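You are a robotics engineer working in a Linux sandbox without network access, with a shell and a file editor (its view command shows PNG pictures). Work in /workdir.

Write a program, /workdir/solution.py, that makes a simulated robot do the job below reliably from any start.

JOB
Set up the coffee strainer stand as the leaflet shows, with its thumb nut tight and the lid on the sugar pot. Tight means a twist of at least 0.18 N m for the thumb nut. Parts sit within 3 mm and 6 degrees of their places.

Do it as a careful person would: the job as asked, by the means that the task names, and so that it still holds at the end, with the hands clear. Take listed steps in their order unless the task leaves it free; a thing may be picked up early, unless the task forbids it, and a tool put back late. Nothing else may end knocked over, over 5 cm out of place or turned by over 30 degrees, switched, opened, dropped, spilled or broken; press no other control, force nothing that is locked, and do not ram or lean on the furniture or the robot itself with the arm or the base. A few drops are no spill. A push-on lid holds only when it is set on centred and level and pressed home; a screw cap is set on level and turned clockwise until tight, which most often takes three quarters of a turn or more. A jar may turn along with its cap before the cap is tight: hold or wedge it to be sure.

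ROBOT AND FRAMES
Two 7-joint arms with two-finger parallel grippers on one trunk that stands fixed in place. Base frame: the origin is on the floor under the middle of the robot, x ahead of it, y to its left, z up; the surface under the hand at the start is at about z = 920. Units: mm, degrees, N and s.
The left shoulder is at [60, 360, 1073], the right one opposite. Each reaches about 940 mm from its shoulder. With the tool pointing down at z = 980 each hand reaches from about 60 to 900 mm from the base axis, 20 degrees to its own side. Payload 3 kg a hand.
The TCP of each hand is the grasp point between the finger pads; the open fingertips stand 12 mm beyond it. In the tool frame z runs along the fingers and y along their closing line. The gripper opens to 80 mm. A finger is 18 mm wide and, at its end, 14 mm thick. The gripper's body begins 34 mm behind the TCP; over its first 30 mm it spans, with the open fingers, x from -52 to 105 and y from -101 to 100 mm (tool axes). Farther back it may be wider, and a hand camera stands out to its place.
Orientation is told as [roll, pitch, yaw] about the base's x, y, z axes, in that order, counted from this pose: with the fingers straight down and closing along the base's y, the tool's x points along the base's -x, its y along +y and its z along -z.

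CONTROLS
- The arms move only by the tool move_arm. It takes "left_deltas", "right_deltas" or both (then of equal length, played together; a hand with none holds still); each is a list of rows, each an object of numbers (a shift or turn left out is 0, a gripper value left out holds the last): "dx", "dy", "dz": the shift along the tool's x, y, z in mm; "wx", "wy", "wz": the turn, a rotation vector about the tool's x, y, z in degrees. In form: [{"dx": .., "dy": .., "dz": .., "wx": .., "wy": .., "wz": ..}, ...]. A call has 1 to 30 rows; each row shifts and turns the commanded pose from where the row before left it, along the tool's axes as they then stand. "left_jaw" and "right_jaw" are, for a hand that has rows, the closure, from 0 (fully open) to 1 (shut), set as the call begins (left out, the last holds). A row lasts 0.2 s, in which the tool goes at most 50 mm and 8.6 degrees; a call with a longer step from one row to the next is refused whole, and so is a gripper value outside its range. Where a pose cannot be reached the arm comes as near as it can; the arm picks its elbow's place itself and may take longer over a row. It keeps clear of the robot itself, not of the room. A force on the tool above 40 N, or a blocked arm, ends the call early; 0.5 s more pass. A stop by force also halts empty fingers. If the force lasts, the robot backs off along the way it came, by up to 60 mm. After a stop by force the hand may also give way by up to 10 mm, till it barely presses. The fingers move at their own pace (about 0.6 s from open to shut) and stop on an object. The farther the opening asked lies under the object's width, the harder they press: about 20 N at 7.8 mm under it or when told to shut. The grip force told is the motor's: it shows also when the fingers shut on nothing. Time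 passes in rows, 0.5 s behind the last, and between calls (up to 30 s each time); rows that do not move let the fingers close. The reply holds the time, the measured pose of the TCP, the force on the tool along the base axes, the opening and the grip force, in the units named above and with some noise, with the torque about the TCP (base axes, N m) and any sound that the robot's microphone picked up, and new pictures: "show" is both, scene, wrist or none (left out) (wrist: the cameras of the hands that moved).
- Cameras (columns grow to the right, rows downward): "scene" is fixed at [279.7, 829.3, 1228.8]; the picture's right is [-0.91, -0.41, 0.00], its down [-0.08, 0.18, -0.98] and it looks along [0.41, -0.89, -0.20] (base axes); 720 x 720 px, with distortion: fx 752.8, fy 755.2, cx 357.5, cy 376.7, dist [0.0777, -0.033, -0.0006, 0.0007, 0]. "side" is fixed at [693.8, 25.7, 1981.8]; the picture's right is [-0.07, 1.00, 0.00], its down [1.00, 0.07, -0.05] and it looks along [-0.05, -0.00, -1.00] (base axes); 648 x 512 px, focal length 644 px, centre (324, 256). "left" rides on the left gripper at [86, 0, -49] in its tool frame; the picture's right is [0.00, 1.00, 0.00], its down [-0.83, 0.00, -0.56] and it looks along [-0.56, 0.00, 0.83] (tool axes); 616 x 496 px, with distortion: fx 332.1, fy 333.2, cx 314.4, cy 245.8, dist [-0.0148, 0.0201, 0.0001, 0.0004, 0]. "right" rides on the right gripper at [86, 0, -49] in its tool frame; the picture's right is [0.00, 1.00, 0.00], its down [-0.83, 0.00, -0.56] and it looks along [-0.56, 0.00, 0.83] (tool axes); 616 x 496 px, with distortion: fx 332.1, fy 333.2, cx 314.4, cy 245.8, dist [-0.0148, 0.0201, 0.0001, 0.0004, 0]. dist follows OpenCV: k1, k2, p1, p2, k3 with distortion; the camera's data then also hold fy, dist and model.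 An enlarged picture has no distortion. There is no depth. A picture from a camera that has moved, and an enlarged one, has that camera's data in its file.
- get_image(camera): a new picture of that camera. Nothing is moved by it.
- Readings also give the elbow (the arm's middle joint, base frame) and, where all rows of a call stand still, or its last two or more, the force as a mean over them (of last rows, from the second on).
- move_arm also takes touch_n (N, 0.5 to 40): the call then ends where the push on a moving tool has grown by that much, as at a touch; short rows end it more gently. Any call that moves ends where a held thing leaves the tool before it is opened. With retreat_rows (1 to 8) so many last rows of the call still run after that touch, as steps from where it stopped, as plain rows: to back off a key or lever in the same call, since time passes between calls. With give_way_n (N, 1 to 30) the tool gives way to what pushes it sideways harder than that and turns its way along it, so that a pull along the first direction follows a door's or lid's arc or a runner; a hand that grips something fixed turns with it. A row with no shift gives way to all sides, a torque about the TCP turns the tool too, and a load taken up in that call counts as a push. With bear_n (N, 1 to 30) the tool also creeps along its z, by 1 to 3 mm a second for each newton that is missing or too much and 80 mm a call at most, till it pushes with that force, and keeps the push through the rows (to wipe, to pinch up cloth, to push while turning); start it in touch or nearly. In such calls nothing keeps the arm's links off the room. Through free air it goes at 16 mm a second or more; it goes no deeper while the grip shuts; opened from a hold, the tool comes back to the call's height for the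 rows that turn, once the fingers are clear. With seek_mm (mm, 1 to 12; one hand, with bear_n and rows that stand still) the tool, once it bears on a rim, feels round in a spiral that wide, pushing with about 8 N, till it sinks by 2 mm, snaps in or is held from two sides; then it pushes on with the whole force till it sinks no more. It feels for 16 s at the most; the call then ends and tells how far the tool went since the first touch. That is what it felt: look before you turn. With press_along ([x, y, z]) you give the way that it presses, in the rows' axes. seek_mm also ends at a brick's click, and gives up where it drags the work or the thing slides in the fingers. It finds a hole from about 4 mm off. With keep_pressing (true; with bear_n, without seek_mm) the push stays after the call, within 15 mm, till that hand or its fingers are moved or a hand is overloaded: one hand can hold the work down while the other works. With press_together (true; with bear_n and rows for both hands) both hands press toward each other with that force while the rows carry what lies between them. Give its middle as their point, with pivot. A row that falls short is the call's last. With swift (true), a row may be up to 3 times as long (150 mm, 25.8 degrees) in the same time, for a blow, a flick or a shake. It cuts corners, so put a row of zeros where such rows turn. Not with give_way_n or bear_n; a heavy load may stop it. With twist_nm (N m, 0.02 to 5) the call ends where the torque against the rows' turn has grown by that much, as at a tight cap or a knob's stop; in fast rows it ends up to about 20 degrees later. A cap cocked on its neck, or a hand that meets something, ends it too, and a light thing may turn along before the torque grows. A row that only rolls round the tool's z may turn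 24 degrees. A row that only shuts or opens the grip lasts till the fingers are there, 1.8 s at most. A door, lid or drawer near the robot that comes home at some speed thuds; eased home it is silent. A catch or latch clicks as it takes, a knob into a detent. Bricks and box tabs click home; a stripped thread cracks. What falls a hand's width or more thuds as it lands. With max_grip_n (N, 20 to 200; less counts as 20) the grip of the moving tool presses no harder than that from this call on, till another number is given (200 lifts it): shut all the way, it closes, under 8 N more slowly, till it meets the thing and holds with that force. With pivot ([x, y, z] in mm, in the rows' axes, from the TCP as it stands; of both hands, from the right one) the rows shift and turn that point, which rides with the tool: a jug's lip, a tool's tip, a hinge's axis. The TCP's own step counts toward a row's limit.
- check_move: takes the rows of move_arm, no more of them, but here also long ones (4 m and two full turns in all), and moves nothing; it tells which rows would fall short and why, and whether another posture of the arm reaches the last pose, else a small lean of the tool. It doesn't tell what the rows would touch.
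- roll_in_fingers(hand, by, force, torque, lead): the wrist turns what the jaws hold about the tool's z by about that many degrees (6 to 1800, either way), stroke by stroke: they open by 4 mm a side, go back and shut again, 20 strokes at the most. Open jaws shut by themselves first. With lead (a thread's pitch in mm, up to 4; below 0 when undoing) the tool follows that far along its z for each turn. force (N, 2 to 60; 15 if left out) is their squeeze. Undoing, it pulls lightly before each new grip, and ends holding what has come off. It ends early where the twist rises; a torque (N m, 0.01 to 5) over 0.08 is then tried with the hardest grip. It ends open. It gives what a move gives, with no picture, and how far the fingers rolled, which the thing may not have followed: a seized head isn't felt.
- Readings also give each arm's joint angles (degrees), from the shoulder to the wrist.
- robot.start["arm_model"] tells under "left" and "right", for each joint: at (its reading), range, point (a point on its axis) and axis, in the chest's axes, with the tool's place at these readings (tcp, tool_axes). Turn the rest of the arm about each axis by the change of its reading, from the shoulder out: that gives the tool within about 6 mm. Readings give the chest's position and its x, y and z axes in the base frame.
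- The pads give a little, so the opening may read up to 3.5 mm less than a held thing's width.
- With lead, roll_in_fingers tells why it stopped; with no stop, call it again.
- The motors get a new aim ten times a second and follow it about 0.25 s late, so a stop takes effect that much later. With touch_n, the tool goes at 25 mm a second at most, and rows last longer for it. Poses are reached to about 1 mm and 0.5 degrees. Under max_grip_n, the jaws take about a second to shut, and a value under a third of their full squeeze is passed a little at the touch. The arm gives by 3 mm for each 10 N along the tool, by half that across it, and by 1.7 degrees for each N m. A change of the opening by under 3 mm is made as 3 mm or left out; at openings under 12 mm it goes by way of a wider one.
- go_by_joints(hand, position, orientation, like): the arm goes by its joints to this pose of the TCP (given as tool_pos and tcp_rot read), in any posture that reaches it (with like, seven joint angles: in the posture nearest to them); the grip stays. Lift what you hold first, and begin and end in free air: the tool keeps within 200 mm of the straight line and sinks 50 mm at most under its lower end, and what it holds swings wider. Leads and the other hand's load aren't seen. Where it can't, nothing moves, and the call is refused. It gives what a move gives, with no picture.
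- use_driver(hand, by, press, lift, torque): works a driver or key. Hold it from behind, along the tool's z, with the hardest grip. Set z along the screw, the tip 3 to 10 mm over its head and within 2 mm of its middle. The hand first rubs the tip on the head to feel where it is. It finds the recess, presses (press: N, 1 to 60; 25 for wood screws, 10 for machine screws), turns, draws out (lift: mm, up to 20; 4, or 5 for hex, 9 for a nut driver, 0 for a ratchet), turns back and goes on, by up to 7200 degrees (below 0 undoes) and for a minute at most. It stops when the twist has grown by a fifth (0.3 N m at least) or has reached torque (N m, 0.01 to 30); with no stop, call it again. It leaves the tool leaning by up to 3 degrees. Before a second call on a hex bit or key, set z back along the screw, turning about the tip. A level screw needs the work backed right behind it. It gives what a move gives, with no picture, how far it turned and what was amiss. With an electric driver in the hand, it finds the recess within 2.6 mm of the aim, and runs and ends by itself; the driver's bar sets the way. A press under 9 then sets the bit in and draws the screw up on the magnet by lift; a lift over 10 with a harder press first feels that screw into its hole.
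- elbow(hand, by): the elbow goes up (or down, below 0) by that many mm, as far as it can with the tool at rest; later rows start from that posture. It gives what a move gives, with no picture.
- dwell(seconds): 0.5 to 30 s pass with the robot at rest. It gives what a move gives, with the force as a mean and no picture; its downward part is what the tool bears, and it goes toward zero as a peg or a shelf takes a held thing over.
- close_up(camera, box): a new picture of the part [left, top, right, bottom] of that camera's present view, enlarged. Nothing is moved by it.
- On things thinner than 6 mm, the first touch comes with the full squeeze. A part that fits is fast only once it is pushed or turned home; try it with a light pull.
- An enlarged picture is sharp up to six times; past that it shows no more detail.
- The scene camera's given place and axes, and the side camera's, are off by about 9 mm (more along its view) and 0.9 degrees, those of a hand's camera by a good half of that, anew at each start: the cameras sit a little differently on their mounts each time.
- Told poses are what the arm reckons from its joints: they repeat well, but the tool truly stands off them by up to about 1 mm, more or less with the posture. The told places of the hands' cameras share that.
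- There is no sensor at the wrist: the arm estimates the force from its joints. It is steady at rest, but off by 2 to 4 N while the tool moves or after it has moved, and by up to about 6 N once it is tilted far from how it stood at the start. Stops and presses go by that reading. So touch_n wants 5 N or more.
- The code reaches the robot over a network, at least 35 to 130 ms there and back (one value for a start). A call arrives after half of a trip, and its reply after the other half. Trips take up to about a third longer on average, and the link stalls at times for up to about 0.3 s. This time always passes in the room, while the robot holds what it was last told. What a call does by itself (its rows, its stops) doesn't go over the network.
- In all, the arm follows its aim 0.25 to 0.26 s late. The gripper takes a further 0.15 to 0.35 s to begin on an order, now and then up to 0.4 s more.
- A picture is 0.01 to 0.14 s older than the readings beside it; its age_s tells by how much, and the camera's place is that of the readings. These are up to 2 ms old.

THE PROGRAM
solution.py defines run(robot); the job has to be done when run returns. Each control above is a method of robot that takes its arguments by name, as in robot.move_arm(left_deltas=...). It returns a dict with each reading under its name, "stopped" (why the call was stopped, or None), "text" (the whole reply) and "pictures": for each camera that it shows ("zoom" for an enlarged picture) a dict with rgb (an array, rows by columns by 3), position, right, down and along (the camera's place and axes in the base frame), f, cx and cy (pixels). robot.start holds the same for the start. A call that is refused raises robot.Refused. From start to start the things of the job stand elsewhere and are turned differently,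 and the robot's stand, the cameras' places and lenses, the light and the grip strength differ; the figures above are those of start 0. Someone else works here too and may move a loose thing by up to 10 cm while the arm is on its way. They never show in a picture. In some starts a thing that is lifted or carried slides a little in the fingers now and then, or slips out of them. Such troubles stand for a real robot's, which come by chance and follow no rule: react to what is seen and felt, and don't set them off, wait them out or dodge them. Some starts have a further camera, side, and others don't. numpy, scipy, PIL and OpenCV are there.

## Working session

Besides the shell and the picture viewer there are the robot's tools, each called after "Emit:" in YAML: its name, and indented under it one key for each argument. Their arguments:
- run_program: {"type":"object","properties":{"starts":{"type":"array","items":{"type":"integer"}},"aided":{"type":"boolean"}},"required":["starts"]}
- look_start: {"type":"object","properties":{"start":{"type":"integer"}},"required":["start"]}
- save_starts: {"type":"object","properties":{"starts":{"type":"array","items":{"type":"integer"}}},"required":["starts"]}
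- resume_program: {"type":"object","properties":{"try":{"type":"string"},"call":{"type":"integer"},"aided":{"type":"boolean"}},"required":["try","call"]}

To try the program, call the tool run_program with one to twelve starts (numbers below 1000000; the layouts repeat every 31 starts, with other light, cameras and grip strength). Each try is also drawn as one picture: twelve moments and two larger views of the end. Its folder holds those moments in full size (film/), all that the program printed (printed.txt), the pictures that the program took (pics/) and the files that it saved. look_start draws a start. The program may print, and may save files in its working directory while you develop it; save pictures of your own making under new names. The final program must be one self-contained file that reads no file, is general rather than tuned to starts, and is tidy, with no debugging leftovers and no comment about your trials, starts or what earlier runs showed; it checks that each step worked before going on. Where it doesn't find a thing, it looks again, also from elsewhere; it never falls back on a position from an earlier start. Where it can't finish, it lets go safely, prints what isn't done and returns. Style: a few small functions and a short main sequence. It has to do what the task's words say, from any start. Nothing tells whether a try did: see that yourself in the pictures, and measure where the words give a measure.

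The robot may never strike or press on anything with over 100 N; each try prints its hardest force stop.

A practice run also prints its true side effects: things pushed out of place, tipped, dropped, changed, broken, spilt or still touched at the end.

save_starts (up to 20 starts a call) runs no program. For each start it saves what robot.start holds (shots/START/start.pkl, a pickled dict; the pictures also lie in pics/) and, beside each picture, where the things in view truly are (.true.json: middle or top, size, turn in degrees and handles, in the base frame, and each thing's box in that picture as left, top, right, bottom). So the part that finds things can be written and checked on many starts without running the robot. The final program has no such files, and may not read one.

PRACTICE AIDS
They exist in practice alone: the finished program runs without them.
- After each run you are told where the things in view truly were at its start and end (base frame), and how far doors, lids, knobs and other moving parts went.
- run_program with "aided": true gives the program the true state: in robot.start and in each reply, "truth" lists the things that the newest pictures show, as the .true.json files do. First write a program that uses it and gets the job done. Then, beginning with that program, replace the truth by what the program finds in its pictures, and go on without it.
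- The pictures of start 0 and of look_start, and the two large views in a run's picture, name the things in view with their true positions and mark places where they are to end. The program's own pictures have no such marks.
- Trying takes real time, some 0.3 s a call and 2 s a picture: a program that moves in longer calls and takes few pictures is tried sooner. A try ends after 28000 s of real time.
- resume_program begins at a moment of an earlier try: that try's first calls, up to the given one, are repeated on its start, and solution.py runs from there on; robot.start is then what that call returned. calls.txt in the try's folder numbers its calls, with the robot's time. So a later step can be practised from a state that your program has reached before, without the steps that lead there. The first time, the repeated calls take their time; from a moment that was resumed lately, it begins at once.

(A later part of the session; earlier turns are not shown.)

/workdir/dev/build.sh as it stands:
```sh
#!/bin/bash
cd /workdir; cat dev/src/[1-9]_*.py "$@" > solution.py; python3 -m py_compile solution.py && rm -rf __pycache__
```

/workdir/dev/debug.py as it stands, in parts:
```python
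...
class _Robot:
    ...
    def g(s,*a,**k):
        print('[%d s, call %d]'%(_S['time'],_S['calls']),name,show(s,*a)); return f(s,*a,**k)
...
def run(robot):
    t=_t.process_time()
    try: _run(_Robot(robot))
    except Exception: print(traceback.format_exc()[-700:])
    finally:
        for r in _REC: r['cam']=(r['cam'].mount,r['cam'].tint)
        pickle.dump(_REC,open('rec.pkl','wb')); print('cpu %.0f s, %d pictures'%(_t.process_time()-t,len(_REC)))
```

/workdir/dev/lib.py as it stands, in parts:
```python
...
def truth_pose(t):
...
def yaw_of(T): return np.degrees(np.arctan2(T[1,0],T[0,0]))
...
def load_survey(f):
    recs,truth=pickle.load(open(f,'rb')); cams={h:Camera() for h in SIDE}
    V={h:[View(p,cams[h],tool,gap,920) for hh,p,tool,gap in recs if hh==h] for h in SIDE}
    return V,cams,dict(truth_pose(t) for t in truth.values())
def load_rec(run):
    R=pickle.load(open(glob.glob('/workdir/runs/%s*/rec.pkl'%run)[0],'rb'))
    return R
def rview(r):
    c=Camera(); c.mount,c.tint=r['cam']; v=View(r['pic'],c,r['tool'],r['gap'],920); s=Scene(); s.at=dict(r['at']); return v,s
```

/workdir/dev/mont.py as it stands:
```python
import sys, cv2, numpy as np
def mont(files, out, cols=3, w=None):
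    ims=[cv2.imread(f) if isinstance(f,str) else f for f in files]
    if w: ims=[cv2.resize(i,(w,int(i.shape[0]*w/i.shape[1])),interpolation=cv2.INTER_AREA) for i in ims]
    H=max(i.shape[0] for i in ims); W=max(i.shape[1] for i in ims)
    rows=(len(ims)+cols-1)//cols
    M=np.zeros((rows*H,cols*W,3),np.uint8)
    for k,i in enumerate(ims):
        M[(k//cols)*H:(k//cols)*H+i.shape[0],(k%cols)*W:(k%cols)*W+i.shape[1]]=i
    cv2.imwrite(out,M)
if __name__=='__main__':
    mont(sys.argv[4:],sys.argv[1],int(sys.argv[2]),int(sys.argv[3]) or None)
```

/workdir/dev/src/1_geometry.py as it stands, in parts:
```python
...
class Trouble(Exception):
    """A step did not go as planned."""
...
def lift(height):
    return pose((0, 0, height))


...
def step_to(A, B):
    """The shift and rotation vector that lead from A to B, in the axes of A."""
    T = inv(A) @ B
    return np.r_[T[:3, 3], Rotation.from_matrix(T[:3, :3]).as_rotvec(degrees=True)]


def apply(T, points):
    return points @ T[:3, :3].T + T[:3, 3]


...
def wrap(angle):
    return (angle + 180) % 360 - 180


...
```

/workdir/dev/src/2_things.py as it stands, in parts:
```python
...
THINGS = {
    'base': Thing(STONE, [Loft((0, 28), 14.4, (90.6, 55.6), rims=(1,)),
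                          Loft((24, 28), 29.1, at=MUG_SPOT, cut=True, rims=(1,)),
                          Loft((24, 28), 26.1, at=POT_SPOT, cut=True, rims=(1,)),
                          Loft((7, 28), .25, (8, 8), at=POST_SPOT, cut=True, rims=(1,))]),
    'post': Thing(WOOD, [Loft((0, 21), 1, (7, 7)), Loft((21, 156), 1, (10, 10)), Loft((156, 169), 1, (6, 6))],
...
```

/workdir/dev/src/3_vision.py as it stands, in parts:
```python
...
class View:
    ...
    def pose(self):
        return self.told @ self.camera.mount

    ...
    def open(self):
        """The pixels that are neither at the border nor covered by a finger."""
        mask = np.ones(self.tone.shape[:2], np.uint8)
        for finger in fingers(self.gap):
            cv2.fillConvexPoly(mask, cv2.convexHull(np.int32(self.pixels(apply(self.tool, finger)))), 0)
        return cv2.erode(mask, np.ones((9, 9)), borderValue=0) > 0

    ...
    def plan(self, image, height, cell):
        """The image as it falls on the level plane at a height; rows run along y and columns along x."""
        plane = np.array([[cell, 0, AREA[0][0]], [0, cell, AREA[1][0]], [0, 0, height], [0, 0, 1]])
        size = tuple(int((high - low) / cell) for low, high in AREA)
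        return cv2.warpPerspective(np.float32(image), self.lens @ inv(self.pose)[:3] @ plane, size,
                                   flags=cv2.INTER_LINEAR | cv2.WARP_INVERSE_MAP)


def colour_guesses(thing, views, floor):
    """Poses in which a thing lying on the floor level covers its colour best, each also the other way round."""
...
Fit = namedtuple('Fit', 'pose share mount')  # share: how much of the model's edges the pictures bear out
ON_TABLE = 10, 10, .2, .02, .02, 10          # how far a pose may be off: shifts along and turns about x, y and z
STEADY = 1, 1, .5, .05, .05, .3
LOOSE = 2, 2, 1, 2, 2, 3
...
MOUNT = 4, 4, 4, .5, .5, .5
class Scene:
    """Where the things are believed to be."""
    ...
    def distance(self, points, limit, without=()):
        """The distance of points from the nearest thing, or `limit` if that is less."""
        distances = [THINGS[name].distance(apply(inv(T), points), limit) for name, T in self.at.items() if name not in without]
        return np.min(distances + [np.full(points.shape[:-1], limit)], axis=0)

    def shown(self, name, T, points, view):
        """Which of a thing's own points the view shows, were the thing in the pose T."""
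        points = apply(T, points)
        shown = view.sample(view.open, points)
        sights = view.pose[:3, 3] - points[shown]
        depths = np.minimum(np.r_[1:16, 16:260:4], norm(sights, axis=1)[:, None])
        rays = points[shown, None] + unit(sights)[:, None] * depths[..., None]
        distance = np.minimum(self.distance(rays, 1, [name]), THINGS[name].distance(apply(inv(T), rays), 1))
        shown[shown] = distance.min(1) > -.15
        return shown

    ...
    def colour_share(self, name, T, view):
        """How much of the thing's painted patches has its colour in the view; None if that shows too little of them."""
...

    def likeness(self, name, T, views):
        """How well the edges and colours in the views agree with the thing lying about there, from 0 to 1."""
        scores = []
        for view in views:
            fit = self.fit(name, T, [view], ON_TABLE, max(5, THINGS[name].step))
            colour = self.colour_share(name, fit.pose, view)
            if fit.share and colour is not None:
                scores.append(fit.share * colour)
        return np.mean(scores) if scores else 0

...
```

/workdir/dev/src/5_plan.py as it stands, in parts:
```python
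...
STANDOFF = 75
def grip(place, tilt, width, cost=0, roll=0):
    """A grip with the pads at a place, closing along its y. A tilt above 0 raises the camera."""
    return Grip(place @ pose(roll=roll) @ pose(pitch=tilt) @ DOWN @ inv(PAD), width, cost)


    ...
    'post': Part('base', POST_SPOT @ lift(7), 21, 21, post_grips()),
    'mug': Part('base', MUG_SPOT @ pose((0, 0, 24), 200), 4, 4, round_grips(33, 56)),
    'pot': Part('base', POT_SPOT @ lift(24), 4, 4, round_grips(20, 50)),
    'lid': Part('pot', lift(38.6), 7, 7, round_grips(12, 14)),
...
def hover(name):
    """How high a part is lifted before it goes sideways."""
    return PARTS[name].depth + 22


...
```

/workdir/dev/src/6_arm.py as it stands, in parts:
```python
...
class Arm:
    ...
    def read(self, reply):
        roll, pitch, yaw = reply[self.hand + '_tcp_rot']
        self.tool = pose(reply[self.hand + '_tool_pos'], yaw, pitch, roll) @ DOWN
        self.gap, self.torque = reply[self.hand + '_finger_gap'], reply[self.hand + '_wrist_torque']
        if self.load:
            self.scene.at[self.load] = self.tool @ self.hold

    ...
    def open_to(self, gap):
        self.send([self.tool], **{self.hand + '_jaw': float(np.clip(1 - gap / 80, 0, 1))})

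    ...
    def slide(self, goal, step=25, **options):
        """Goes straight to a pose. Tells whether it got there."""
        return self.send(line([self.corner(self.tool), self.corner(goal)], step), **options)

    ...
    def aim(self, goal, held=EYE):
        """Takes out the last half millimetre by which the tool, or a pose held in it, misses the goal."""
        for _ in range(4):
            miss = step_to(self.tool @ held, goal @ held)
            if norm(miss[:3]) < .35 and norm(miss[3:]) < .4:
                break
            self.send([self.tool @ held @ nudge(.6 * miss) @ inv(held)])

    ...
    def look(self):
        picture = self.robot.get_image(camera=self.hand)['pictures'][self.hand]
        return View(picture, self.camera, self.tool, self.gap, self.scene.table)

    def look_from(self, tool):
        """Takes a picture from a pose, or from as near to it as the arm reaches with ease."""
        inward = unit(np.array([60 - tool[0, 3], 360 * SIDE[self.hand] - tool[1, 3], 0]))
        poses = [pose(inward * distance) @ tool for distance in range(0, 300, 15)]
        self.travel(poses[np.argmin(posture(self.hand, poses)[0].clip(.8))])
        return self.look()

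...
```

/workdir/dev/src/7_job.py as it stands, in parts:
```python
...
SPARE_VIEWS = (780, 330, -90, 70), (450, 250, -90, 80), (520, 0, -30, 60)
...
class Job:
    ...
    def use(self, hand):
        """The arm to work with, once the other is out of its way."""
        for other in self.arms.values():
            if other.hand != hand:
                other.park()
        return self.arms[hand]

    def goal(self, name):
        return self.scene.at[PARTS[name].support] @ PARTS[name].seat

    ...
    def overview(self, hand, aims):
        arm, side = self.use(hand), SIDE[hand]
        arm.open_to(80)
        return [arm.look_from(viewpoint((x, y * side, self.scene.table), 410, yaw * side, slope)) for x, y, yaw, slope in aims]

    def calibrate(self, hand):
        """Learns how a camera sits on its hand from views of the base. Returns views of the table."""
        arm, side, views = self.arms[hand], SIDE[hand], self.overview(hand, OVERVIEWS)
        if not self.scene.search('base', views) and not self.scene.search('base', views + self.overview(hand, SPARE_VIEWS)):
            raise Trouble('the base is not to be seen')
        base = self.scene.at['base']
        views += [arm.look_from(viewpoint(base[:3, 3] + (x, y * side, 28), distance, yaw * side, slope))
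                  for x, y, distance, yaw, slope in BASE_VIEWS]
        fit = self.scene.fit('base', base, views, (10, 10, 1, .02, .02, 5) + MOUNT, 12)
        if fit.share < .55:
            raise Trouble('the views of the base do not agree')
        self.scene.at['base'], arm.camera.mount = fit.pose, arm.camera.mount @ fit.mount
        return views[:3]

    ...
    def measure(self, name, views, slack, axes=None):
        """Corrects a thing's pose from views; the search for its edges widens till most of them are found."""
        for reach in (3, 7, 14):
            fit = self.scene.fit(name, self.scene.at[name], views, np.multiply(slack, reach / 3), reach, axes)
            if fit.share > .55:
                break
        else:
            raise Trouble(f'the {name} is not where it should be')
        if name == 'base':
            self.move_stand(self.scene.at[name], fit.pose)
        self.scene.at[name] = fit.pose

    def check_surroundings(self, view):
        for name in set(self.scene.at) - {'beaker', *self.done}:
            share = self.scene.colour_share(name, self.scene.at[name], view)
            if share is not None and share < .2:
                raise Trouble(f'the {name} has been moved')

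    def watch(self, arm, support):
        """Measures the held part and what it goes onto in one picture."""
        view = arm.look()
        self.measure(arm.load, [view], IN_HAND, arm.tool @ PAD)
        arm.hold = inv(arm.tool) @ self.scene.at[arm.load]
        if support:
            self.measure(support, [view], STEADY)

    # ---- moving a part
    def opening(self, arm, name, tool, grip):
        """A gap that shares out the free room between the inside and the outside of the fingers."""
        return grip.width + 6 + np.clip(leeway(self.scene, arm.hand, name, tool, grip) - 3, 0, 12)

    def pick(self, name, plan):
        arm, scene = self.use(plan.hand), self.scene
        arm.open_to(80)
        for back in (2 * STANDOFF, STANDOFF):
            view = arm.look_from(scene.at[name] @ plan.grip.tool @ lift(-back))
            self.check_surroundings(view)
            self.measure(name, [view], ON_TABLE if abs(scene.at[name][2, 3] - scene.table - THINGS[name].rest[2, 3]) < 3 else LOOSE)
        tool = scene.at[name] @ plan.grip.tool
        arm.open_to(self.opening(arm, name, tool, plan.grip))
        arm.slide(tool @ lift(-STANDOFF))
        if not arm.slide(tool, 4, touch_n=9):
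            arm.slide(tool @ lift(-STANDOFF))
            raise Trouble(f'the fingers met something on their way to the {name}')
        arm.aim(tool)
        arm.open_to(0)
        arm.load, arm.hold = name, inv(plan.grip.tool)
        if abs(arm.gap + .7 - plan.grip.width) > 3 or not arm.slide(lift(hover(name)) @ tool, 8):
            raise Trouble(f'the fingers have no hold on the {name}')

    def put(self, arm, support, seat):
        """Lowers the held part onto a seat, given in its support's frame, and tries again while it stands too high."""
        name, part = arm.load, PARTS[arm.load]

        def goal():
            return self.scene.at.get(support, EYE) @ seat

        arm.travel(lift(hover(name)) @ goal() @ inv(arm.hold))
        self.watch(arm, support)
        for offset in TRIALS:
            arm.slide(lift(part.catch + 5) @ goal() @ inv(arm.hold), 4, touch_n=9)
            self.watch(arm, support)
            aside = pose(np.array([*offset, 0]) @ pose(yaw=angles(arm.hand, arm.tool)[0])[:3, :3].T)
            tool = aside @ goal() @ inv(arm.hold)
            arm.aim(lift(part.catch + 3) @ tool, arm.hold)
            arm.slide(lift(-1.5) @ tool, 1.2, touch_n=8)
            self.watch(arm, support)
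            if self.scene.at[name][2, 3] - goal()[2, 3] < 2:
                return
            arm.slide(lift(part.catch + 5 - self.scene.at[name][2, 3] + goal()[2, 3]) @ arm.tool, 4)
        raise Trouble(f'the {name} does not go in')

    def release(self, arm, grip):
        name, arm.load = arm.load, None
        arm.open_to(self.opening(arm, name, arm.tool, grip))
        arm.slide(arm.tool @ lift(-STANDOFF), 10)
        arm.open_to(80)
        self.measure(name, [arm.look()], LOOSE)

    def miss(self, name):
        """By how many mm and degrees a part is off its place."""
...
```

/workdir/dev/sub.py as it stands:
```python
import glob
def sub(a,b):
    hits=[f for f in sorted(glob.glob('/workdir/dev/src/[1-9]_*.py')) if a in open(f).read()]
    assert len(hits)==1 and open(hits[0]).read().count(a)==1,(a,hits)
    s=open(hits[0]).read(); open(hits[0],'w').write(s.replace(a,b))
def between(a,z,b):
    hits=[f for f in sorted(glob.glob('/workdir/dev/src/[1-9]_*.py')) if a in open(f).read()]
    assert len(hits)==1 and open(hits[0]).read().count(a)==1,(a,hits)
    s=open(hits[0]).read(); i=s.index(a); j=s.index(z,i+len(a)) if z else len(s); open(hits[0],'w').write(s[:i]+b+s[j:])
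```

View /workdir/dev/m.png

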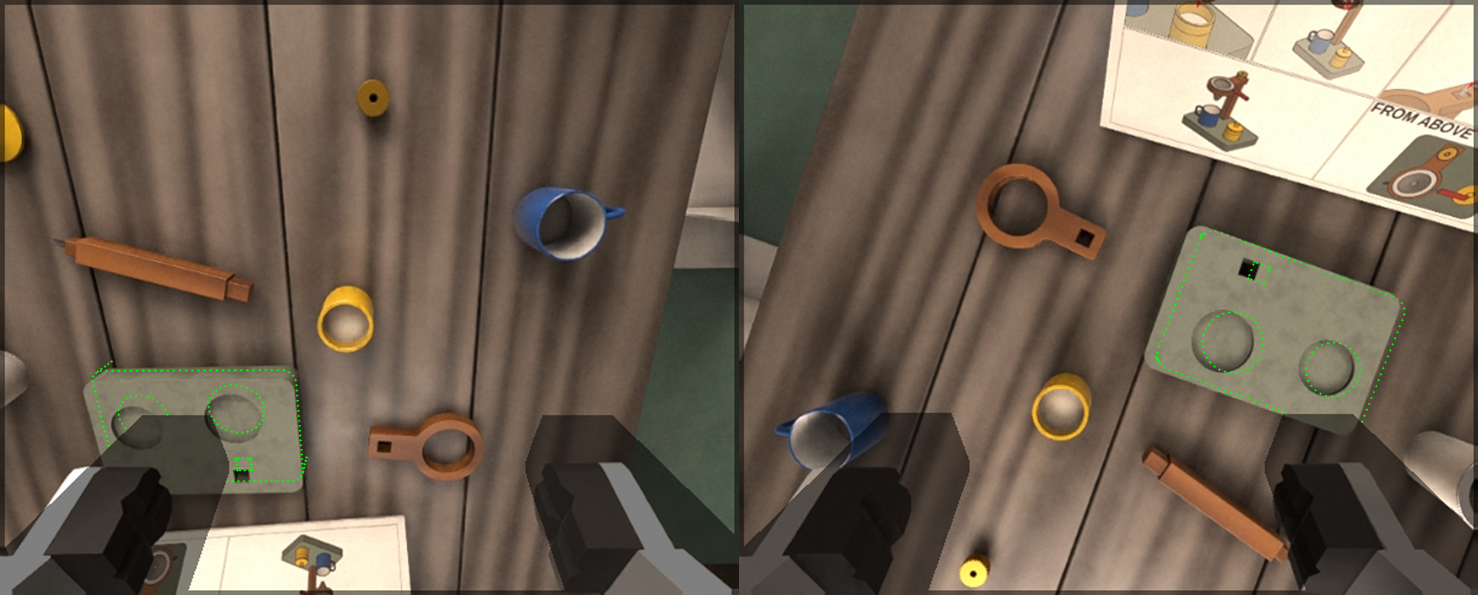

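```bash
cd /workdir; PYTHONPATH=dev python3 - <<'E'
from sub import *
between("    def likeness(self, name, T, views):",None,'''    def likeness(self, name, T, views, slack=ON_TABLE):
        """How well the edges and colours in the views agree with the thing lying about there, from 0 to 1."""
        scores = []
        for view in views:
            fit = self.fit(name, T, [view], slack, max(5, THINGS[name].step, 1.5 * slack[2]))
            colour = self.colour_share(name, fit.pose, view)
            if fit.share and colour is not None:
                scores.append(fit.share * colour)
        return np.mean(scores) if scores else 0

    def search(self, name, views, slack=ON_TABLE):
        """Looks all over the table for a thing, and notes where it is. Tells whether it was found."""
        thing = THINGS[name]
        guesses = [T for T in colour_guesses(thing, views, self.table)
                   if self.distance(apply(T, thing.skin), 1, [name]).min() > -6]
        scores = [self.likeness(name, T, views, slack) for T in guesses]
        if max(scores, default=0) < .42:
            return False
        self.at[name] = self.fit(name, guesses[np.argmax(scores)], views, ON_TABLE, max(5, thing.step)).pose
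        return True


''')
sub("STEADY = 1, 1,","UNCALIBRATED = 10, 10, 10, .5, .5, 10\nSTEADY = 1, 1,")
sub("""if not self.scene.search('base', views) and not self.scene.search('base', views + self.overview(hand, SPARE_VIEWS)):
            raise Trouble('the base is not to be seen')""","""if not (self.scene.search('base', views, UNCALIBRATED) or
                self.scene.search('base', self.overview(hand, SPARE_VIEWS), UNCALIBRATED)):
            raise Trouble('the base is not to be seen')""")
E
python3 - <<'E'
exec(open('dev/lib.py').read())
sets=[]
R=load_rec('017_start32'); sets.append(('32',[rview(r)[0] for r in R[:2]],truth_pose(R[0]['truth']['base'])[1]))
for f in sorted(glob.glob('runs/016_start*/survey.pkl')):
    V,cams,tr=load_survey(f)
    for h in V: sets.append((f[10:17]+h[0],V[h][:2],tr['base']))
for n,vs,T in sets:
    s=Scene(); G=colour_guesses(THINGS['base'],vs,920); sc=[s.likeness('base',g,vs,UNCALIBRATED) for g in G]
    ok=[abs(wrap(yaw_of(g)-yaw_of(T)))<20 and norm(g[:3,3]-T[:3,3])<30 for g in G]
    print(n,'best right %.2f'%max([a for a,b in zip(sc,ok) if b],default=0),'best wrong %.2f'%max([a for a,b in zip(sc,ok) if not b],default=0))
E
```

```text
32 best right 0.90 best wrong 0.47
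tart31/l best right 0.92 best wrong 0.61
tart31/r best right 0.94 best wrong 0.63
tart32/l best right 0.94 best wrong 0.50
tart32/r best right 0.89 best wrong 0.60
tart33/l best right 0.91 best wrong 0.64
tart33/r best right 0.93 best wrong 0.60
tart34/l best right 0.97 best wrong 0.64
tart34/r best right 0.94 best wrong 0.59
tart35/l best right 0.96 best wrong 0.64
tart35/r best right 0.65 best wrong 0.51
tart36/l best right 0.97 best wrong 0.62
tart36/r best right 0.65 best wrong 0.47
tart37/l best right 0.98 best wrong 0.68
tart37/r best right 0.93 best wrong 0.68
tart38/l best right 0.65 best wrong 0.47
tart38/r best right 0.89 best wrong 0.61
tart39/l best right 0.87 best wrong 0.56
tart39/r best right 0.45 best wrong 0.45
tart40/l best right 0.92 best wrong 0.42
tart40/r best right 0.94 best wrong 0.63
tart41/l best right 0.96 best wrong 0.61
tart41/r best right 0.97 best wrong 0.72
tart42/l best right 0.89 best wrong 0.58
tart42/r best right 0.89 best wrong 0.58
```

```bash
cd /workdir; PYTHONPATH=dev python3 - <<'E'
from sub import *
sub("""        fit = self.scene.fit('base', base, views, (10, 10, 1, .02, .02, 5) + MOUNT, 12)
""","""        fit = max((self.scene.fit('base', base @ pose(yaw=flip), views, (10, 10, 1, .02, .02, 5) + MOUNT, 12)
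                   for flip in (0, 180)), key=lambda fit: fit.share)
""")
sub("""        for reach in (3, 7, 14):
            fit = self.scene.fit(name, self.scene.at[name], views, np.multiply(slack, reach / 3), reach, axes)
            if fit.share > .55:
                break
        else:
            raise Trouble(f'the {name} is not where it should be')
""","""        fit = Fit(None, 0, None)
        for reach in (3, 7, 14):
            if fit.share < .75:
                wider = self.scene.fit(name, self.scene.at[name], views, np.multiply(slack, reach / 3), reach, axes)
                fit = wider if wider.share > fit.share + .05 else fit
        if fit.share < .45:
            raise Trouble(f'the {name} is not where it should be')
""")
between("    def pick(self, name, plan):","    def put(",'''    def pick(self, name, plan):
        """Looks at a part again and again on the way in, shuts the fingers on it and lifts it."""
        arm, scene = self.use(plan.hand), self.scene
        slack = ON_TABLE if abs(scene.at[name][2, 3] - scene.table - THINGS[name].rest[2, 3]) < 3 else LOOSE

        def tool(back=0):
            return scene.at[name] @ plan.grip.tool @ lift(-back)

        arm.open_to(80)
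        for back in (2 * STANDOFF, STANDOFF):
            view = arm.look_from(tool(back))
            self.check_surroundings(view)
            self.measure(name, [view], slack)
        arm.open_to(self.opening(arm, name, tool(), plan.grip))
        for back in (STANDOFF / 2, 0):
            if not arm.slide(tool(back), 4, touch_n=9):
                raise Trouble(f'the fingers met something on their way to the {name}')
            self.measure(name, [arm.look()], np.minimum(slack, STEADY))
        if norm(step_to(arm.tool, tool())[:3]) > 3:
            raise Trouble(f'the {name} has shifted')
        arm.aim(tool())
        arm.open_to(0)
        arm.load, arm.hold = name, inv(plan.grip.tool)
        if abs(arm.gap + .7 - plan.grip.width) > 3 or not arm.slide(lift(hover(name)) @ arm.tool, 8):
            raise Trouble(f'the fingers have no hold on the {name}')
        self.watch(arm, None)

''')
sub("""            arm.slide(lift(-1.5) @ tool, 1.2, touch_n=8)
            self.watch(arm, support)
            if self.scene.at[name][2, 3] - goal()[2, 3] < 2:""","""            arm.slide(lift(-3) @ tool, 1.2, touch_n=8)
            self.watch(arm, support)
            if abs(self.scene.at[name][2, 3] - goal()[2, 3]) < 2:""")
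E
dev/build.sh dev/debug.py
```

```text
(no output)
```

Emit:
run_program:
  starts: [32,33]
  aided: true

```text
start 32: the program ran to its end; ended at 96 s after 43 calls; force stops 0; side effects: none; picture: runs/018_start32/film.png
truly, at the start (base frame, mm): soapstone base middle [724.0, 19.0, 934.0], turned -90.0 degrees; square post middle [544.0, -2.0, 931.0], turned 74.0 degrees; enamel mug middle [501.0, 375.0, 949.0], turned 102.0 degrees; sugar pot middle [592.0, 178.0, 943.0], turned 160.0 degrees; sugar pot lid middle [424.0, -119.0, 934.0], turned 123.0 degrees; ring arm middle [752.0, 260.0, 927.0], turned 174.0 degrees; coffee strainer middle [687.0, -208.0, 970.0], turned -35.0 degrees; thumb nut middle [403.0, 206.0, 928.0], turned -97.0 degrees; drip beaker middle [659.0, -188.0, 955.0], turned -75.0 degrees
truly, at the end (base frame, mm): soapstone base middle [724.0, 19.0, 934.0], turned -90.0 degrees; square post middle [730.0, -27.0, 959.0], turned 45.0 degrees; enamel mug middle [501.0, 375.0, 949.0], turned 102.0 degrees; sugar pot middle [592.0, 178.0, 943.0], turned 160.0 degrees; sugar pot lid middle [424.0, -119.0, 934.0], turned 123.0 degrees; ring arm middle [752.0, 260.0, 927.0], turned 174.0 degrees; coffee strainer middle [687.0, -208.0, 970.0], turned -35.0 degrees; thumb nut middle [403.0, 206.0, 928.0], turned -97.0 degrees; coffee stand leaflet middle [966.0, 34.0, 1053.0], turned -86.0 degrees; drip beaker middle [659.0, -188.0, 955.0], turned -75.0 degrees
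[0 s, call 0] calibrate 
[24 s, call 14] calibrate 
[51 s, call 28] find_all 
[51 s, call 28] pick ('post', 'left', 0.18, [-106.0, 40.0, 0.0], [-90.0, -50.0, 0.0], [-7.0, 0.0, 107.0])
    v12 post     [0.77] at [569.1  85.9 931.5] moved [-0.3 -0.1  0.  -0.   0.  -0.1] err [-0.5 -0.5  0.5] tilt 90
    v13 post     [0.88] at [569.2  86.3 931.5] moved [ 0.1  0.4  0.  -0.   0.   0. ] err [-0.4 -0.1  0.5] tilt 90
    v14 post     [0.96] at [568.8  84.5 931.6] moved [-0.4 -1.8  0.1 -0.   0.  -0. ] err [-0.8 -1.9  0.6] tilt 90
    v15 post     [0.94] at [568.9  84.2 931.8] moved [ 0.1 -0.3  0.2 -0.   0.   0. ] err [-0.6 -2.2  0.8] tilt 90
    aim 0 [-0.   0.  -0.1] q [46.7, 31.7, 1.7, 94.7, -34.7, 79.9, -43.7]
    v16 post     [0.96] at [569.1  83.8 974. ] moved [-0.4  0.4 -0.7 -0.6  0.3  0.3] err [-0.4 -1.6  1. ] tilt 90
[91 s, call 42] put 
    call 43 STOP stopped in row 19 (left hand): the held thing left the tool; the commanded pose is now the measured one [759.1, 62.9, 1077.1] [-0.4, 4.0, -0.5] 0.0 [6.0, 33.9, 11.7, 78.1, 42.5, 62.4, -93.8] ['stopped in row 19 (left hand): the held thing left the tool; the commanded pose is now the measured one']
  !! [95 s, call 43] the left arm was stopped on its way

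    ~~~~~~~~~^^^^^^
  File "solution.py", line 898, in bring
    self.put(self.arms[plan.hand], support, seat)
    ~~~~~~~~^^^^^^^^^^^^^^^^^^^^^^^^^^^^^^^^^^^^^
  File "solution.py", line 1027, in g
    print('[%d s, call %d]'%(_S['time'],_S['calls']),name,show(s,*a)); return f(s,*a,**k)
                                                                              ~^^^^^^^^^^
  File "solution.py", line 854, in put
    arm.travel(lift(hover(name)) @ goal() @ inv(arm.hold))
    ~~~~~~~~~~^^^^^^^^^^^^^^^^^^^^^^^^^^^^^^^^^^^^^^^^^^^^
  File "solution.py", line 701, in travel
    raise Trouble(f'the {self.hand} arm was stopped on its way')
<run_path>.Trouble: the left arm was stopped on its way

cpu 25 s, 17 pictures

start 33: the program ran to its end; ended at 122 s after 65 calls; force stops 0; side effects: none; picture: runs/018_start33/film.png
truly, at the start (base frame, mm): soapstone base middle [720.0, 8.0, 934.0], turned -92.0 degrees; square post middle [564.0, 52.0, 931.0], turned 93.0 degrees; enamel mug middle [519.0, 322.0, 949.0], turned -152.0 degrees; sugar pot middle [501.0, 144.0, 943.0], turned -111.0 degrees; sugar pot lid middle [441.0, -76.0, 934.0], turned 130.0 degrees; ring arm middle [684.0, 249.0, 927.0], turned 170.0 degrees; coffee strainer middle [678.0, -220.0, 970.0], turned -61.0 degrees; thumb nut middle [498.0, 35.0, 928.0], turned 153.0 degrees; drip beaker middle [661.0, -189.0, 955.0], turned -101.0 degrees
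truly, at the end (base frame, mm): soapstone base middle [720.0, 8.0, 934.0], turned -92.0 degrees; square post middle [768.0, 47.0, 1019.0], turned -92.0 degrees; enamel mug middle [519.0, 322.0, 949.0], turned -152.0 degrees; sugar pot middle [501.0, 144.0, 943.0], turned -111.0 degrees; sugar pot lid middle [441.0, -76.0, 934.0], turned 130.0 degrees; ring arm middle [684.0, 249.0, 927.0], turned 170.0 degrees; coffee strainer middle [678.0, -220.0, 970.0], turned -61.0 degrees; thumb nut middle [498.0, 35.0, 928.0], turned 153.0 degrees; forming head leaflet middle [390.0, 651.0, 873.0], turned 180.0 degrees
, [-7.0, 0.0, 106.0])
    v12 post     [0.84] at [558.6 143.2 931. ] moved [ 0.1 -0.4 -0.1  0.  -0.   0.1] err [-0.2 -0.7 -0. ] tilt 90
    v13 post     [0.89] at [558.9 143.9 931.3] moved [ 0.3  0.7  0.3 -0.  -0.   0. ] err [0.2 0.  0.3] tilt 90
    v14 post     [0.91] at [558.9 144.  931.4] moved [ 0.   0.2  0.2 -0.  -0.  -0. ] err [0.2 0.2 0.4] tilt 90
    v15 post     [0.97] at [559.4 142.2 931.9] moved [ 0.5 -1.8  0.4 -0.  -0.   0.1] err [ 0.8 -1.6  0.9] tilt 90
    aim 4 [-0.3  0.1  0.6] q [41.8, 29.0, -3.0, 96.7, -21.0, 76.4, -38.9]
    v16 post     [1.0] at [558.9 142.5 974.9] moved [-0.9 -0.4 -0.2 -0.1 -0.1  0.1] err [ 0.3 -1.4  2. ] tilt 90
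[96 s, call 46] put 
    v17 post     [1.0] at [766.1  46.8 969.7] moved [-0.1 -1.3 -1.3  1.   0.2 -0.1] err [ 0.6 -1.4  0.7] tilt 0
    v17 base     [0.93] at [719.6   8.4 920.8] moved [ 1.9 -0.8  0.2  0.   0.   0.1] err [-0.4  0.4  0.8] tilt 0
    v18 post     [1.0] at [768.3  47.  953.8] moved [ 0.2  0.2  0.2  0.4  0.  -0. ] err [-0.1 -1.3  0.8] tilt 1
    v18 base     [0.87] at [719.8   8.2 920.9] moved [ 0.2 -0.2  0.1 -0.   0.  -0. ] err [-0.2  0.2  0.9] tilt 0
    aim 4 [-0.1  0.2  0.4] q [3.4, 38.8, 12.4, 77.1, 59.6, 65.7, -106.5]
    v19 post     [0.97] at [768.4  47.4 928.1] moved [-0.1  0.5 -0.3  0.1  0.  -0. ] err [ 0.5 -1.1  1.1] tilt 1
    v19 base     [0.81] at [719.8   8.6 920.8] moved [-0.   0.4 -0.2  0.   0.  -0. ] err [-0.2  0.6  0.8] tilt 0
[110 s, call 56] release 
    v20 post     [0.94] at [767.9  47.5 928.1] moved [-0.5  0.1 -0.   0.7  0.2 -0.7] err [ 0.3 -1.2  1. ] tilt 0
[116 s, call 60] pick ('mug', 'left', 0.09, [-32.0, 15.0, 0.0], [-132.0, 15.0, -0.0], [-1.0, 1.0, 50.0])
    v21 mug      [0.84] at [528.6 327.3 920. ] moved [0.3 0.2 0.1 0.  0.  0.7] err [-0. -0.  0.] tilt 0
in pick
    view = arm.look_from(tool(back))
  File "solution.py", line 712, in look_from
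    return self.look()
           ~~~~~~~~~^^
  File "solution.py", line 1010, in _l
    v=_look(s); v.n=len(_REC); _REC.append(dict(hand=s.hand,pic=_S['pic'],tool=s.tool,gap=s.gap,at=dict(s.scene.at),load=s.load,truth=_S['truth'],cam=s.camera,fits=[])); return v
  File "solution.py", line 704, in look
    picture = self.robot.get_image(camera=self.hand)['pictures'][self.hand]
              ~~~~~~~~~~~~~~~~~~~~^^^^^^^^^^^^^^^^^^
  File "solution.py", line 1006, in get_image
    _S['truth']={_NAME[t['name']]:t for t in r.get('truth',[])}
                 ~~~~~^^^^^^^^^^^
KeyError: 'forming head leaflet'

cpu 26 s, 22 pictures
```

```bash
cd /workdir; sed -i "s/_S\['truth'\]={_NAME\[t\['name'\]\]:t for t in r.get('truth',\[\])}/_S['truth']={_NAME.get(t['name'],t['name']):t for t in r.get('truth',[])}/; s/traceback.format_exc()\[-700:\]/traceback.format_exc()[-300:]/" dev/debug.py; dev/build.sh dev/debug.py; ls runs/018_start32/film; tail -4 runs/018_start32/calls.txt
```

```text
00_0s.png
01_10s.png
02_17s.png
03_22s.png
04_28s.png
05_37s.png
06_49s.png
07_75s.png
08_80s.png
09_85s.png
10_91s.png
11_96s.png
40 89.3 s move_arm
41 91.1 s move_arm
42 91.2 s get_image
43 95.8 s move_arm
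```

View /workdir/runs/018_start32/film.png

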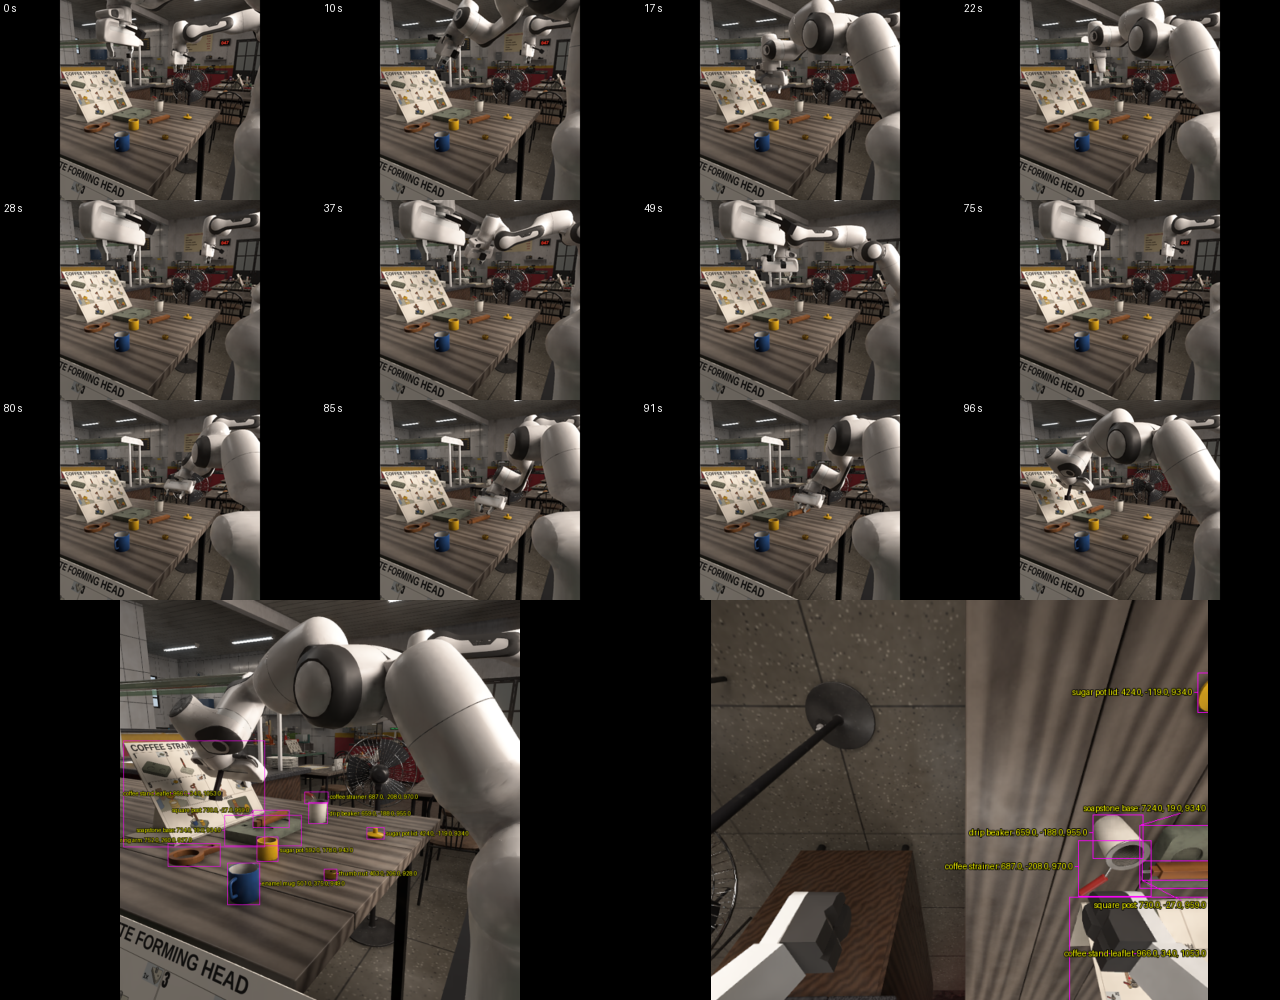

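Emit:
resume_program:
  try: "018_start33"
  call: 1
  aided: true

```text
start 33: the program ran to its end; ended at 300 s after 203 calls; force stops 0; side effects: none; picture: runs/019_start33/film.png
truly, at the start (base frame, mm): soapstone base middle [720.0, 8.0, 934.0], turned -92.0 degrees; square post middle [564.0, 52.0, 931.0], turned 93.0 degrees; enamel mug middle [519.0, 322.0, 949.0], turned -152.0 degrees; sugar pot middle [501.0, 144.0, 943.0], turned -111.0 degrees; sugar pot lid middle [441.0, -76.0, 934.0], turned 130.0 degrees; ring arm middle [684.0, 249.0, 927.0], turned 170.0 degrees; coffee strainer middle [678.0, -220.0, 970.0], turned -61.0 degrees; thumb nut middle [498.0, 35.0, 928.0], turned 153.0 degrees; drip beaker middle [661.0, -189.0, 955.0], turned -101.0 degrees
truly, at the end (base frame, mm): soapstone base middle [720.0, 8.0, 934.0], turned -92.0 degrees; square post middle [766.0, 47.0, 1019.0], turned -92.0 degrees; enamel mug middle [694.0, 61.0, 972.0], turned 107.0 degrees; sugar pot middle [702.0, -51.0, 966.0], turned 157.0 degrees; sugar pot lid middle [702.0, -51.0, 996.0], turned -172.0 degrees; ring arm middle [718.0, 49.0, 1086.0], turned -92.0 degrees; coffee strainer middle [678.0, -220.0, 970.0], turned -61.0 degrees; thumb nut middle [498.0, 35.0, 928.0], turned 153.0 degrees; coffee stand leaflet middle [966.0, 62.0, 1053.0], turned -100.0 degrees; drip beaker middle [661.0, -189.0, 955.0], turned -101.0 degrees
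 [674.6 203.  919.3] moved [ 1.   0.5 -1.5 -0.   0.   0.5] err [-0.9  0.2 -0.7] tilt 0
    v51 ring arm [0.87] at [674.8 203.3 919.3] moved [ 0.2  0.3 -0.1 -0.  -0.   0. ] err [-0.7  0.5 -0.8] tilt 0
    v52 ring arm [0.82] at [674.8 203.7 919.3] moved [-0.   0.4  0.1  0.  -0.   0. ] err [-0.8  0.9 -0.7] tilt 0
    v53 ring arm [0.78] at [674.7 203.4 919.3] moved [-0.  -0.3  0.   0.  -0.  -0.1] err [-0.7  0.7 -0.7] tilt 0
    aim 4 [-0.2  0.3  0.5] q [0.5, 24.8, 8.1, 106.1, 27.1, 53.9, 70.6]
    v54 ring arm [0.84] at [673.5 204.4 969.1] moved [-1.2  1.  -1.   1.5 -0.3 -0.1] err [-1.   1.4  0.4] tilt 0
[264 s, call 179] put 
    v55 ring arm [0.76] at [ 765.4   44.6 1137. ] moved [-0.8  0.3  0.7  0.   0.1  0.1] err [-0.6  0.   1.1] tilt 3
    v55 post     [0.4, 0.92] at [767.9  47.1 929.1] moved [ 2.3 -1.4 -0.1 -1.6 -0.1 -0. ] err [-0.9 -0.   2.1] tilt 0
    v56 ring arm [0.69, 0.7, 0.72] at [ 768.1   46.9 1103. ] moved [-0.1  0.1  0.2 -0.  -0.1 -0. ] err [-0.9 -0.2  0.9] tilt 2
    v56 post     [0.87] at [767.8  47.4 928.8] moved [-0.1  0.3 -0.3 -0.   0.   0. ] err [-1.   0.3  1.8] tilt 0
    aim 4 [ 0.2 -0.5 -0.2] q [3.6, 28.8, 28.5, 82.6, -31.9, 50.7, -140.3]
    v57 ring arm [0.81] at [ 768.3   47.6 1083.2] moved [-0.1 -0.   0.  -0.1 -0.   0. ] err [-1.7  0.1  0.4] tilt 1
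    v57 post     [0.85] at [768.   47.3 929.3] moved [ 0.1 -0.   0.5 -0.1 -0.  -0. ] err [-0.8  0.4  2.3] tilt 0
    v58 ring arm [0.77] at [ 768.5   47.4 1104. ] moved [ 0.   0.1  0.  -0.1  0.3 -0. ] err [-1.4 -0.6  1.2] tilt 1
    v58 post     [0.82] at [767.8  47.1 929.1] moved [-0.2 -0.3 -0.1  0.  -0.   0. ] err [-0.   0.1  2.1] tilt 0
    aim 4 [-0.4 -0.5 -0.4] q [3.4, 28.8, 28.7, 82.5, -31.4, 50.9, -140.6]
    v59 ring arm [0.73, 0.73, 0.67] at [ 768.5   47.1 1083.1] moved [-0.2 -0.  -0.2 -0.2  0.9  0.4] err [-1.5 -0.7  1.5] tilt 2
    v59 post     [0.86] at [768.2  47.2 928.9] moved [ 0.4  0.2 -0.2  0.   0.   0.1] err [-0.6  0.2  1.9] tilt 0
[295 s, call 199] release 
    v60 ring arm [0.32, 0.86] at [ 764.    47.6 1082.7] moved [-4.5  0.5 -0.4  0.4 -6.5 -0.5] err [-1.5  0.2 -1.2] tilt 6
  !! [300 s, call 203] the ring arm is 5.2 mm and 6 degrees off its place
~^^^^^^^^^^^^^^^
  File "solution.py", line 980, in run
    job.bring(name)
    ~~~~~~~~~^^^^^^
  File "solution.py", line 903, in bring
    raise Trouble(f'the {name} is {distance:.1f} mm and {angle:.0f} degrees off its place')
<run_path>.Trouble: the ring arm is 5.2 mm and 6 degrees off its place

cpu 34 s, 61 pictures
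```

```bash
cd /workdir; sed -n '/mug.*left/,/v51/p' runs/019_start33/printed.txt | cut -c1-170 | sed 's/  */ /g'
```

```text
[115 s, call 59] pick ('mug', 'left', 0.09, [-32.0, 15.0, 0.0], [-132.0, 15.0, -0.0], [-1.0, 1.0, 50.0])
 v21 mug [0.84] at [528.9 327.2 920. ] moved [ 0.4 0. 0. -0. 0. 0.5] err [ 0.2 -0. 0. ] tilt 0
 v22 mug [0.78] at [529.3 327.3 920. ] moved [ 0.4 0.1 0. -0. -0. 0. ] err [0.6 0.1 0. ] tilt 0
 v23 mug [0.82] at [529.2 327.4 919.9] moved [-0.1 0.1 -0.2 -0. -0. -0. ] err [ 0.6 0.1 -0.1] tilt 0
 v24 mug [0.76] at [529.3 327.5 919.8] moved [ 0. 0.1 -0. -0. -0. -0. ] err [ 0.6 0.2 -0.2] tilt 0
 aim 4 [ 0.6 -0.3 -0.5] q [6.8, 2.1, -0.6, 129.8, -7.1, 61.9, -21.3]
 v25 mug [0.65, 0.67, 0.68] at [529.1 327.2 946.2] moved [ 0. -0.3 0.3 -0. -0. 0.1] err [ 1.3 -0.2 0.1] tilt 0
[134 s, call 76] put 
 v26 mug [0.73, 0.72, 0.74] at [695.7 48. 970.4] moved [-0.5 -1.3 0.4 -0.1 0.2 0. ] err [-0.6 -0.7 0.5] tilt 0
 v26 base [0.9] at [719.6 8.1 920.1] moved [-0.1 -0.6 -0.6 -0. -0. 0. ] err [-0.4 0.1 0.1] tilt 0
 v27 mug [0.71, 0.73, 0.73] at [697.1 49.2 952.6] moved [-0.1 -0. -0.3 -0.4 0.2 0.2] err [-0.2 -0.9 0.5] tilt 0
 v27 base [0.93] at [719.7 8.4 920. ] moved [ 0.1 0.2 -0.1 -0. 0. 0. ] err [-0.3 0.4 -0. ] tilt 0
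 aim 4 [-0.3 -1.1 0.9] q [19.7, 30.9, 12.2, 87.0, -24.6, 61.7, -90.7]
 v28 mug [0.66, 0.65, 0.65] at [697.3 49.9 943.3] moved [ 0.4 0.4 -0.2 0.3 -0.2 -0. ] err [-0.4 -0.7 0.3] tilt 1
 v28 base [0.78] at [719.5 8.2 919.8] moved [-0.2 -0.2 -0.2 -0. 0. -0. ] err [-0.5 0.2 -0.2] tilt 0
[147 s, call 86] release 
 v29 mug [0.81] at [696.9 49.8 942.8] moved [-0.3 -0. -0.5 -0.5 0.6 -0.6] err [-0.3 -0.4 -0.2] tilt 0
[151 s, call 90] pick ('pot', 'right', 0.14, [135.0, 0.0, 0.0], [43.0, 0.0, 0.0], [0.0, 0.0, 34.0])
 v30 pot [0.95] at [498. 145.2 920.1] moved [-2.1 1.6 0. 0. 0. -0. ] err [-3. 1.2 -0.1] tilt 0
 v31 pot [0.97] at [498.1 145.2 920.5] moved [ 0. 0.1 0.4 0. -0. -0. ] err [-2.9 1.2 0.3] tilt 0
 v32 pot [0.93] at [498.5 144.7 921.1] moved [ 0.4 -0.6 0.6 0. 0. 0. ] err [-2.5 0.7 0.9] tilt 0
 v33 pot [0.78] at [498.5 145. 921. ] moved [-0. 0.4 -0.1 -0. 0. 0. ] err [-2.5 1. 0.8] tilt 0
 aim 4 [ 1.1 -0.6 -0.6] q [50.2, 27.6, -1.6, 97.4, 1.3, 55.1, -87.0]
 v34 pot [0.67, 0.65, 0.65] at [498.7 144.4 946.9] moved [-0.3 -0.2 0.6 -0.4 0. 0. ] err [-2.2 1.5 0.7] tilt 0
[178 s, call 108] put 
 v35 pot [0.7, 0.67, 0.68] at [700.2 -50.3 969.8] moved [-2. 0.2 0.6 0.1 0.1 0. ] err [-1.7 1.7 1.6] tilt 0
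 v35 base [0.92] at [718.5 9.7 921. ] moved [-1. 1.6 1.1 0.1 0. 0. ] err [-1.5 1.7 1. ] tilt 0
 v36 pot [0.76] at [702.5 -50.4 954. ] moved [ 0.1 -0.4 -0.1 0.2 0.2 0. ] err [-1.4 1.4 0.8] tilt 0
 v36 base [0.72, 0.74, 0.74] at [717.3 9.3 921.5] moved [-1.2 -0.4 0.6 -0. -0. -0.1] err [-2.7 1.3 1.5] tilt 0
 aim 3 [ 0.3 -0.1 -0.1] q [38.3, 34.5, -16.1, 83.1, 9.5, 63.3, -22.1]
 v37 pot [0.77] at [700. -50.2 944.3] moved [-0.2 0.2 -0.1 0. -0. -0. ] err [-1.8 1.6 1.1] tilt 0
 v37 base [0.7, 0.71, 0.7] at [716.6 9.2 921.7] moved [-0.7 -0.1 0.2 -0. 0. 0. ] err [-3.4 1.2 1.7] tilt 0
[190 s, call 117] release 
 v38 pot [0.96] at [700.1 -50.4 943.5] moved [ 0.1 -0.2 -0.8 -0.4 -0.4 -0. ] err [-1.9 1.6 0.3] tilt 0
[195 s, call 121] pick ('lid', 'right', 0.26, [105.0, 15.0, 0.0], [163.0, 15.0, -0.0], [-0.0, 1.0, 29.0])
 v39 lid [0.93] at [438.7 -75.2 921.9] moved [-0.7 -0.3 0. 0. 0. 0. ] err [-2.3 0.8 2.4] tilt 0
 v40 lid [0.95] at [439. -75.3 921.9] moved [ 0.3 -0.1 -0. 0. 0. 0. ] err [-2. 0.7 2.4] tilt 0
 v41 lid [0.85] at [438.9 -75. 921.4] moved [-0. 0.3 -0.5 -0. 0. 0. ] err [-2.1 1. 1.9] tilt 0
 v42 lid [0.93] at [439.1 -74.7 921. ] moved [ 0.2 0.3 -0.4 -0. 0. 0. ] err [-1.9 1.3 1.5] tilt 0
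 aim 4 [-0.3 -0.2 0.2] q [45.2, 1.0, -4.4, 136.0, -17.2, 50.6, -52.6]
 v43 lid [0.87] at [437.2 -75.3 949.2] moved [-1.4 -0.4 0.4 -0.4 0.2 -0. ] err [-1.9 0.8 0.7] tilt 0
[214 s, call 138] put 
 v44 lid [0.78] at [ 700.4 -49. 1010.9] moved [-0.5 1.9 0.1 -0.1 0.2 0. ] err [-2.5 0.9 0.4] tilt 1
 v44 pot [0.85] at [699.4 -50.2 943.7] moved [-0.7 0.1 0.2 -0. -0. -0. ] err [-2.6 1.7 0.5] tilt 0
 v45 lid [0.81] at [699.4 -50.2 994.9] moved [ 0.1 0.2 0. -0.1 -0.2 0. ] err [-2.6 0.8 0.4] tilt 0
 v45 pot [0.9] at [699.6 -50.2 943.6] moved [ 0.2 0. -0.2 -0. -0. -0. ] err [-2.4 1.7 0.4] tilt 0
 aim 4 [-0.2 0.1 0.2] q [33.2, 25.6, -6.6, 94.0, -8.8, 50.0, -130.7]
 v46 lid [0.68, 0.68, 0.69] at [700.2 -50.9 982.7] moved [ 0.5 -0.3 -0.1 -0. -0.4 0. ] err [-1.9 1.1 1.2] tilt 0
 v46 pot [0.94] at [699.8 -50.5 946.5] moved [ 0.2 -0.2 2.9 0. -0. 0. ] err [-2.3 1.5 3.3] tilt 0
 v47 lid [0.79] at [698.5 -50.3 995.9] moved [-0. 0. 0.1 0.1 0.2 0. ] err [-2.5 0.7 0.4] tilt 1
 v47 pot [0.9] at [699.9 -50.4 943.5] moved [ 0.1 0.1 -3. -0. -0. -0. ] err [-2.1 1.6 0.3] tilt 0
 aim 4 [ 0.4 -0.4 -0.3] q [33.2, 25.7, -6.5, 94.0, -9.5, 50.0, -130.3]
 call 156 STOP stopped in row 11 (right hand): the force on the tool changed by as much as was asked; the commanded pose now lies on the row's line, as far along as th
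 v48 lid [0.82] at [699.5 -50.3 982.7] moved [-0.2 -0.2 -0.1 -0. 0.1 0. ] err [-2.6 0.7 0.2] tilt 0
 v48 pot [0.92] at [699.9 -50.4 943.3] moved [ 0. 0. -0.2 -0. -0. -0. ] err [-2.1 0.6 0.1] tilt 0
[233 s, call 157] release 
 v49 lid [0.82] at [699.6 -50.4 982.9] moved [ 0.1 -0.1 0.1 -0. 0.4 0. ] err [-2.3 0.6 1.4] tilt 0
[237 s, call 161] pick ('ring arm', 'left', 0.55, [79.0, 25.0, 0.0], [-183.0, 25.0, -2.0], [-0.0, -10.0, 17.0])
 v50 ring arm [0.87] at [674.6 203. 919.3] moved [ 1. 0.5 -1.5 -0. 0. 0.5] err [-0.9 0.2 -0.7] tilt 0
 v51 ring arm [0.87] at [674.8 203.3 919.3] moved [ 0.2 0.3 -0.1 -0. -0. 0. ] err [-0.7 0.5 -0.8] tilt 0
```

```bash
cd /workdir; sed -i 's/Loft((24, 28)/Loft((23, 28)/g' dev/src/2_things.py; PYTHONPATH=dev python3 - <<'E'
from sub import *
sub("MUG_SPOT @ pose((0, 0, 24), 200), 4, 4","MUG_SPOT @ pose((0, 0, 23), 200), 5, 5")
sub("POT_SPOT @ lift(24), 4, 4","POT_SPOT @ lift(23), 5, 5")
sub("""        distance = np.minimum(self.distance(rays, 1, [name]), THINGS[name].distance(apply(inv(T), rays), 1))
""","""        distance = np.minimum(self.distance(rays, 2, [name]) - 1, THINGS[name].distance(apply(inv(T), rays), 1))
""")
sub("if abs(self.scene.at[name][2, 3] - goal()[2, 3]) < 2:","if -3.5 < self.scene.at[name][2, 3] - goal()[2, 3] < 2:")
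sub("""        self.measure(name, [arm.look()], LOOSE)

    def miss""","""        view = arm.look()
        self.measure(name, [view], LOOSE)
        if name == 'ring arm' and self.scene.at[name][2, 3] > self.scene.table + 100:
            self.measure('post', [view], LOOSE)

    def miss""")
E
dev/build.sh dev/debug.py
```

```text
(no output)
```

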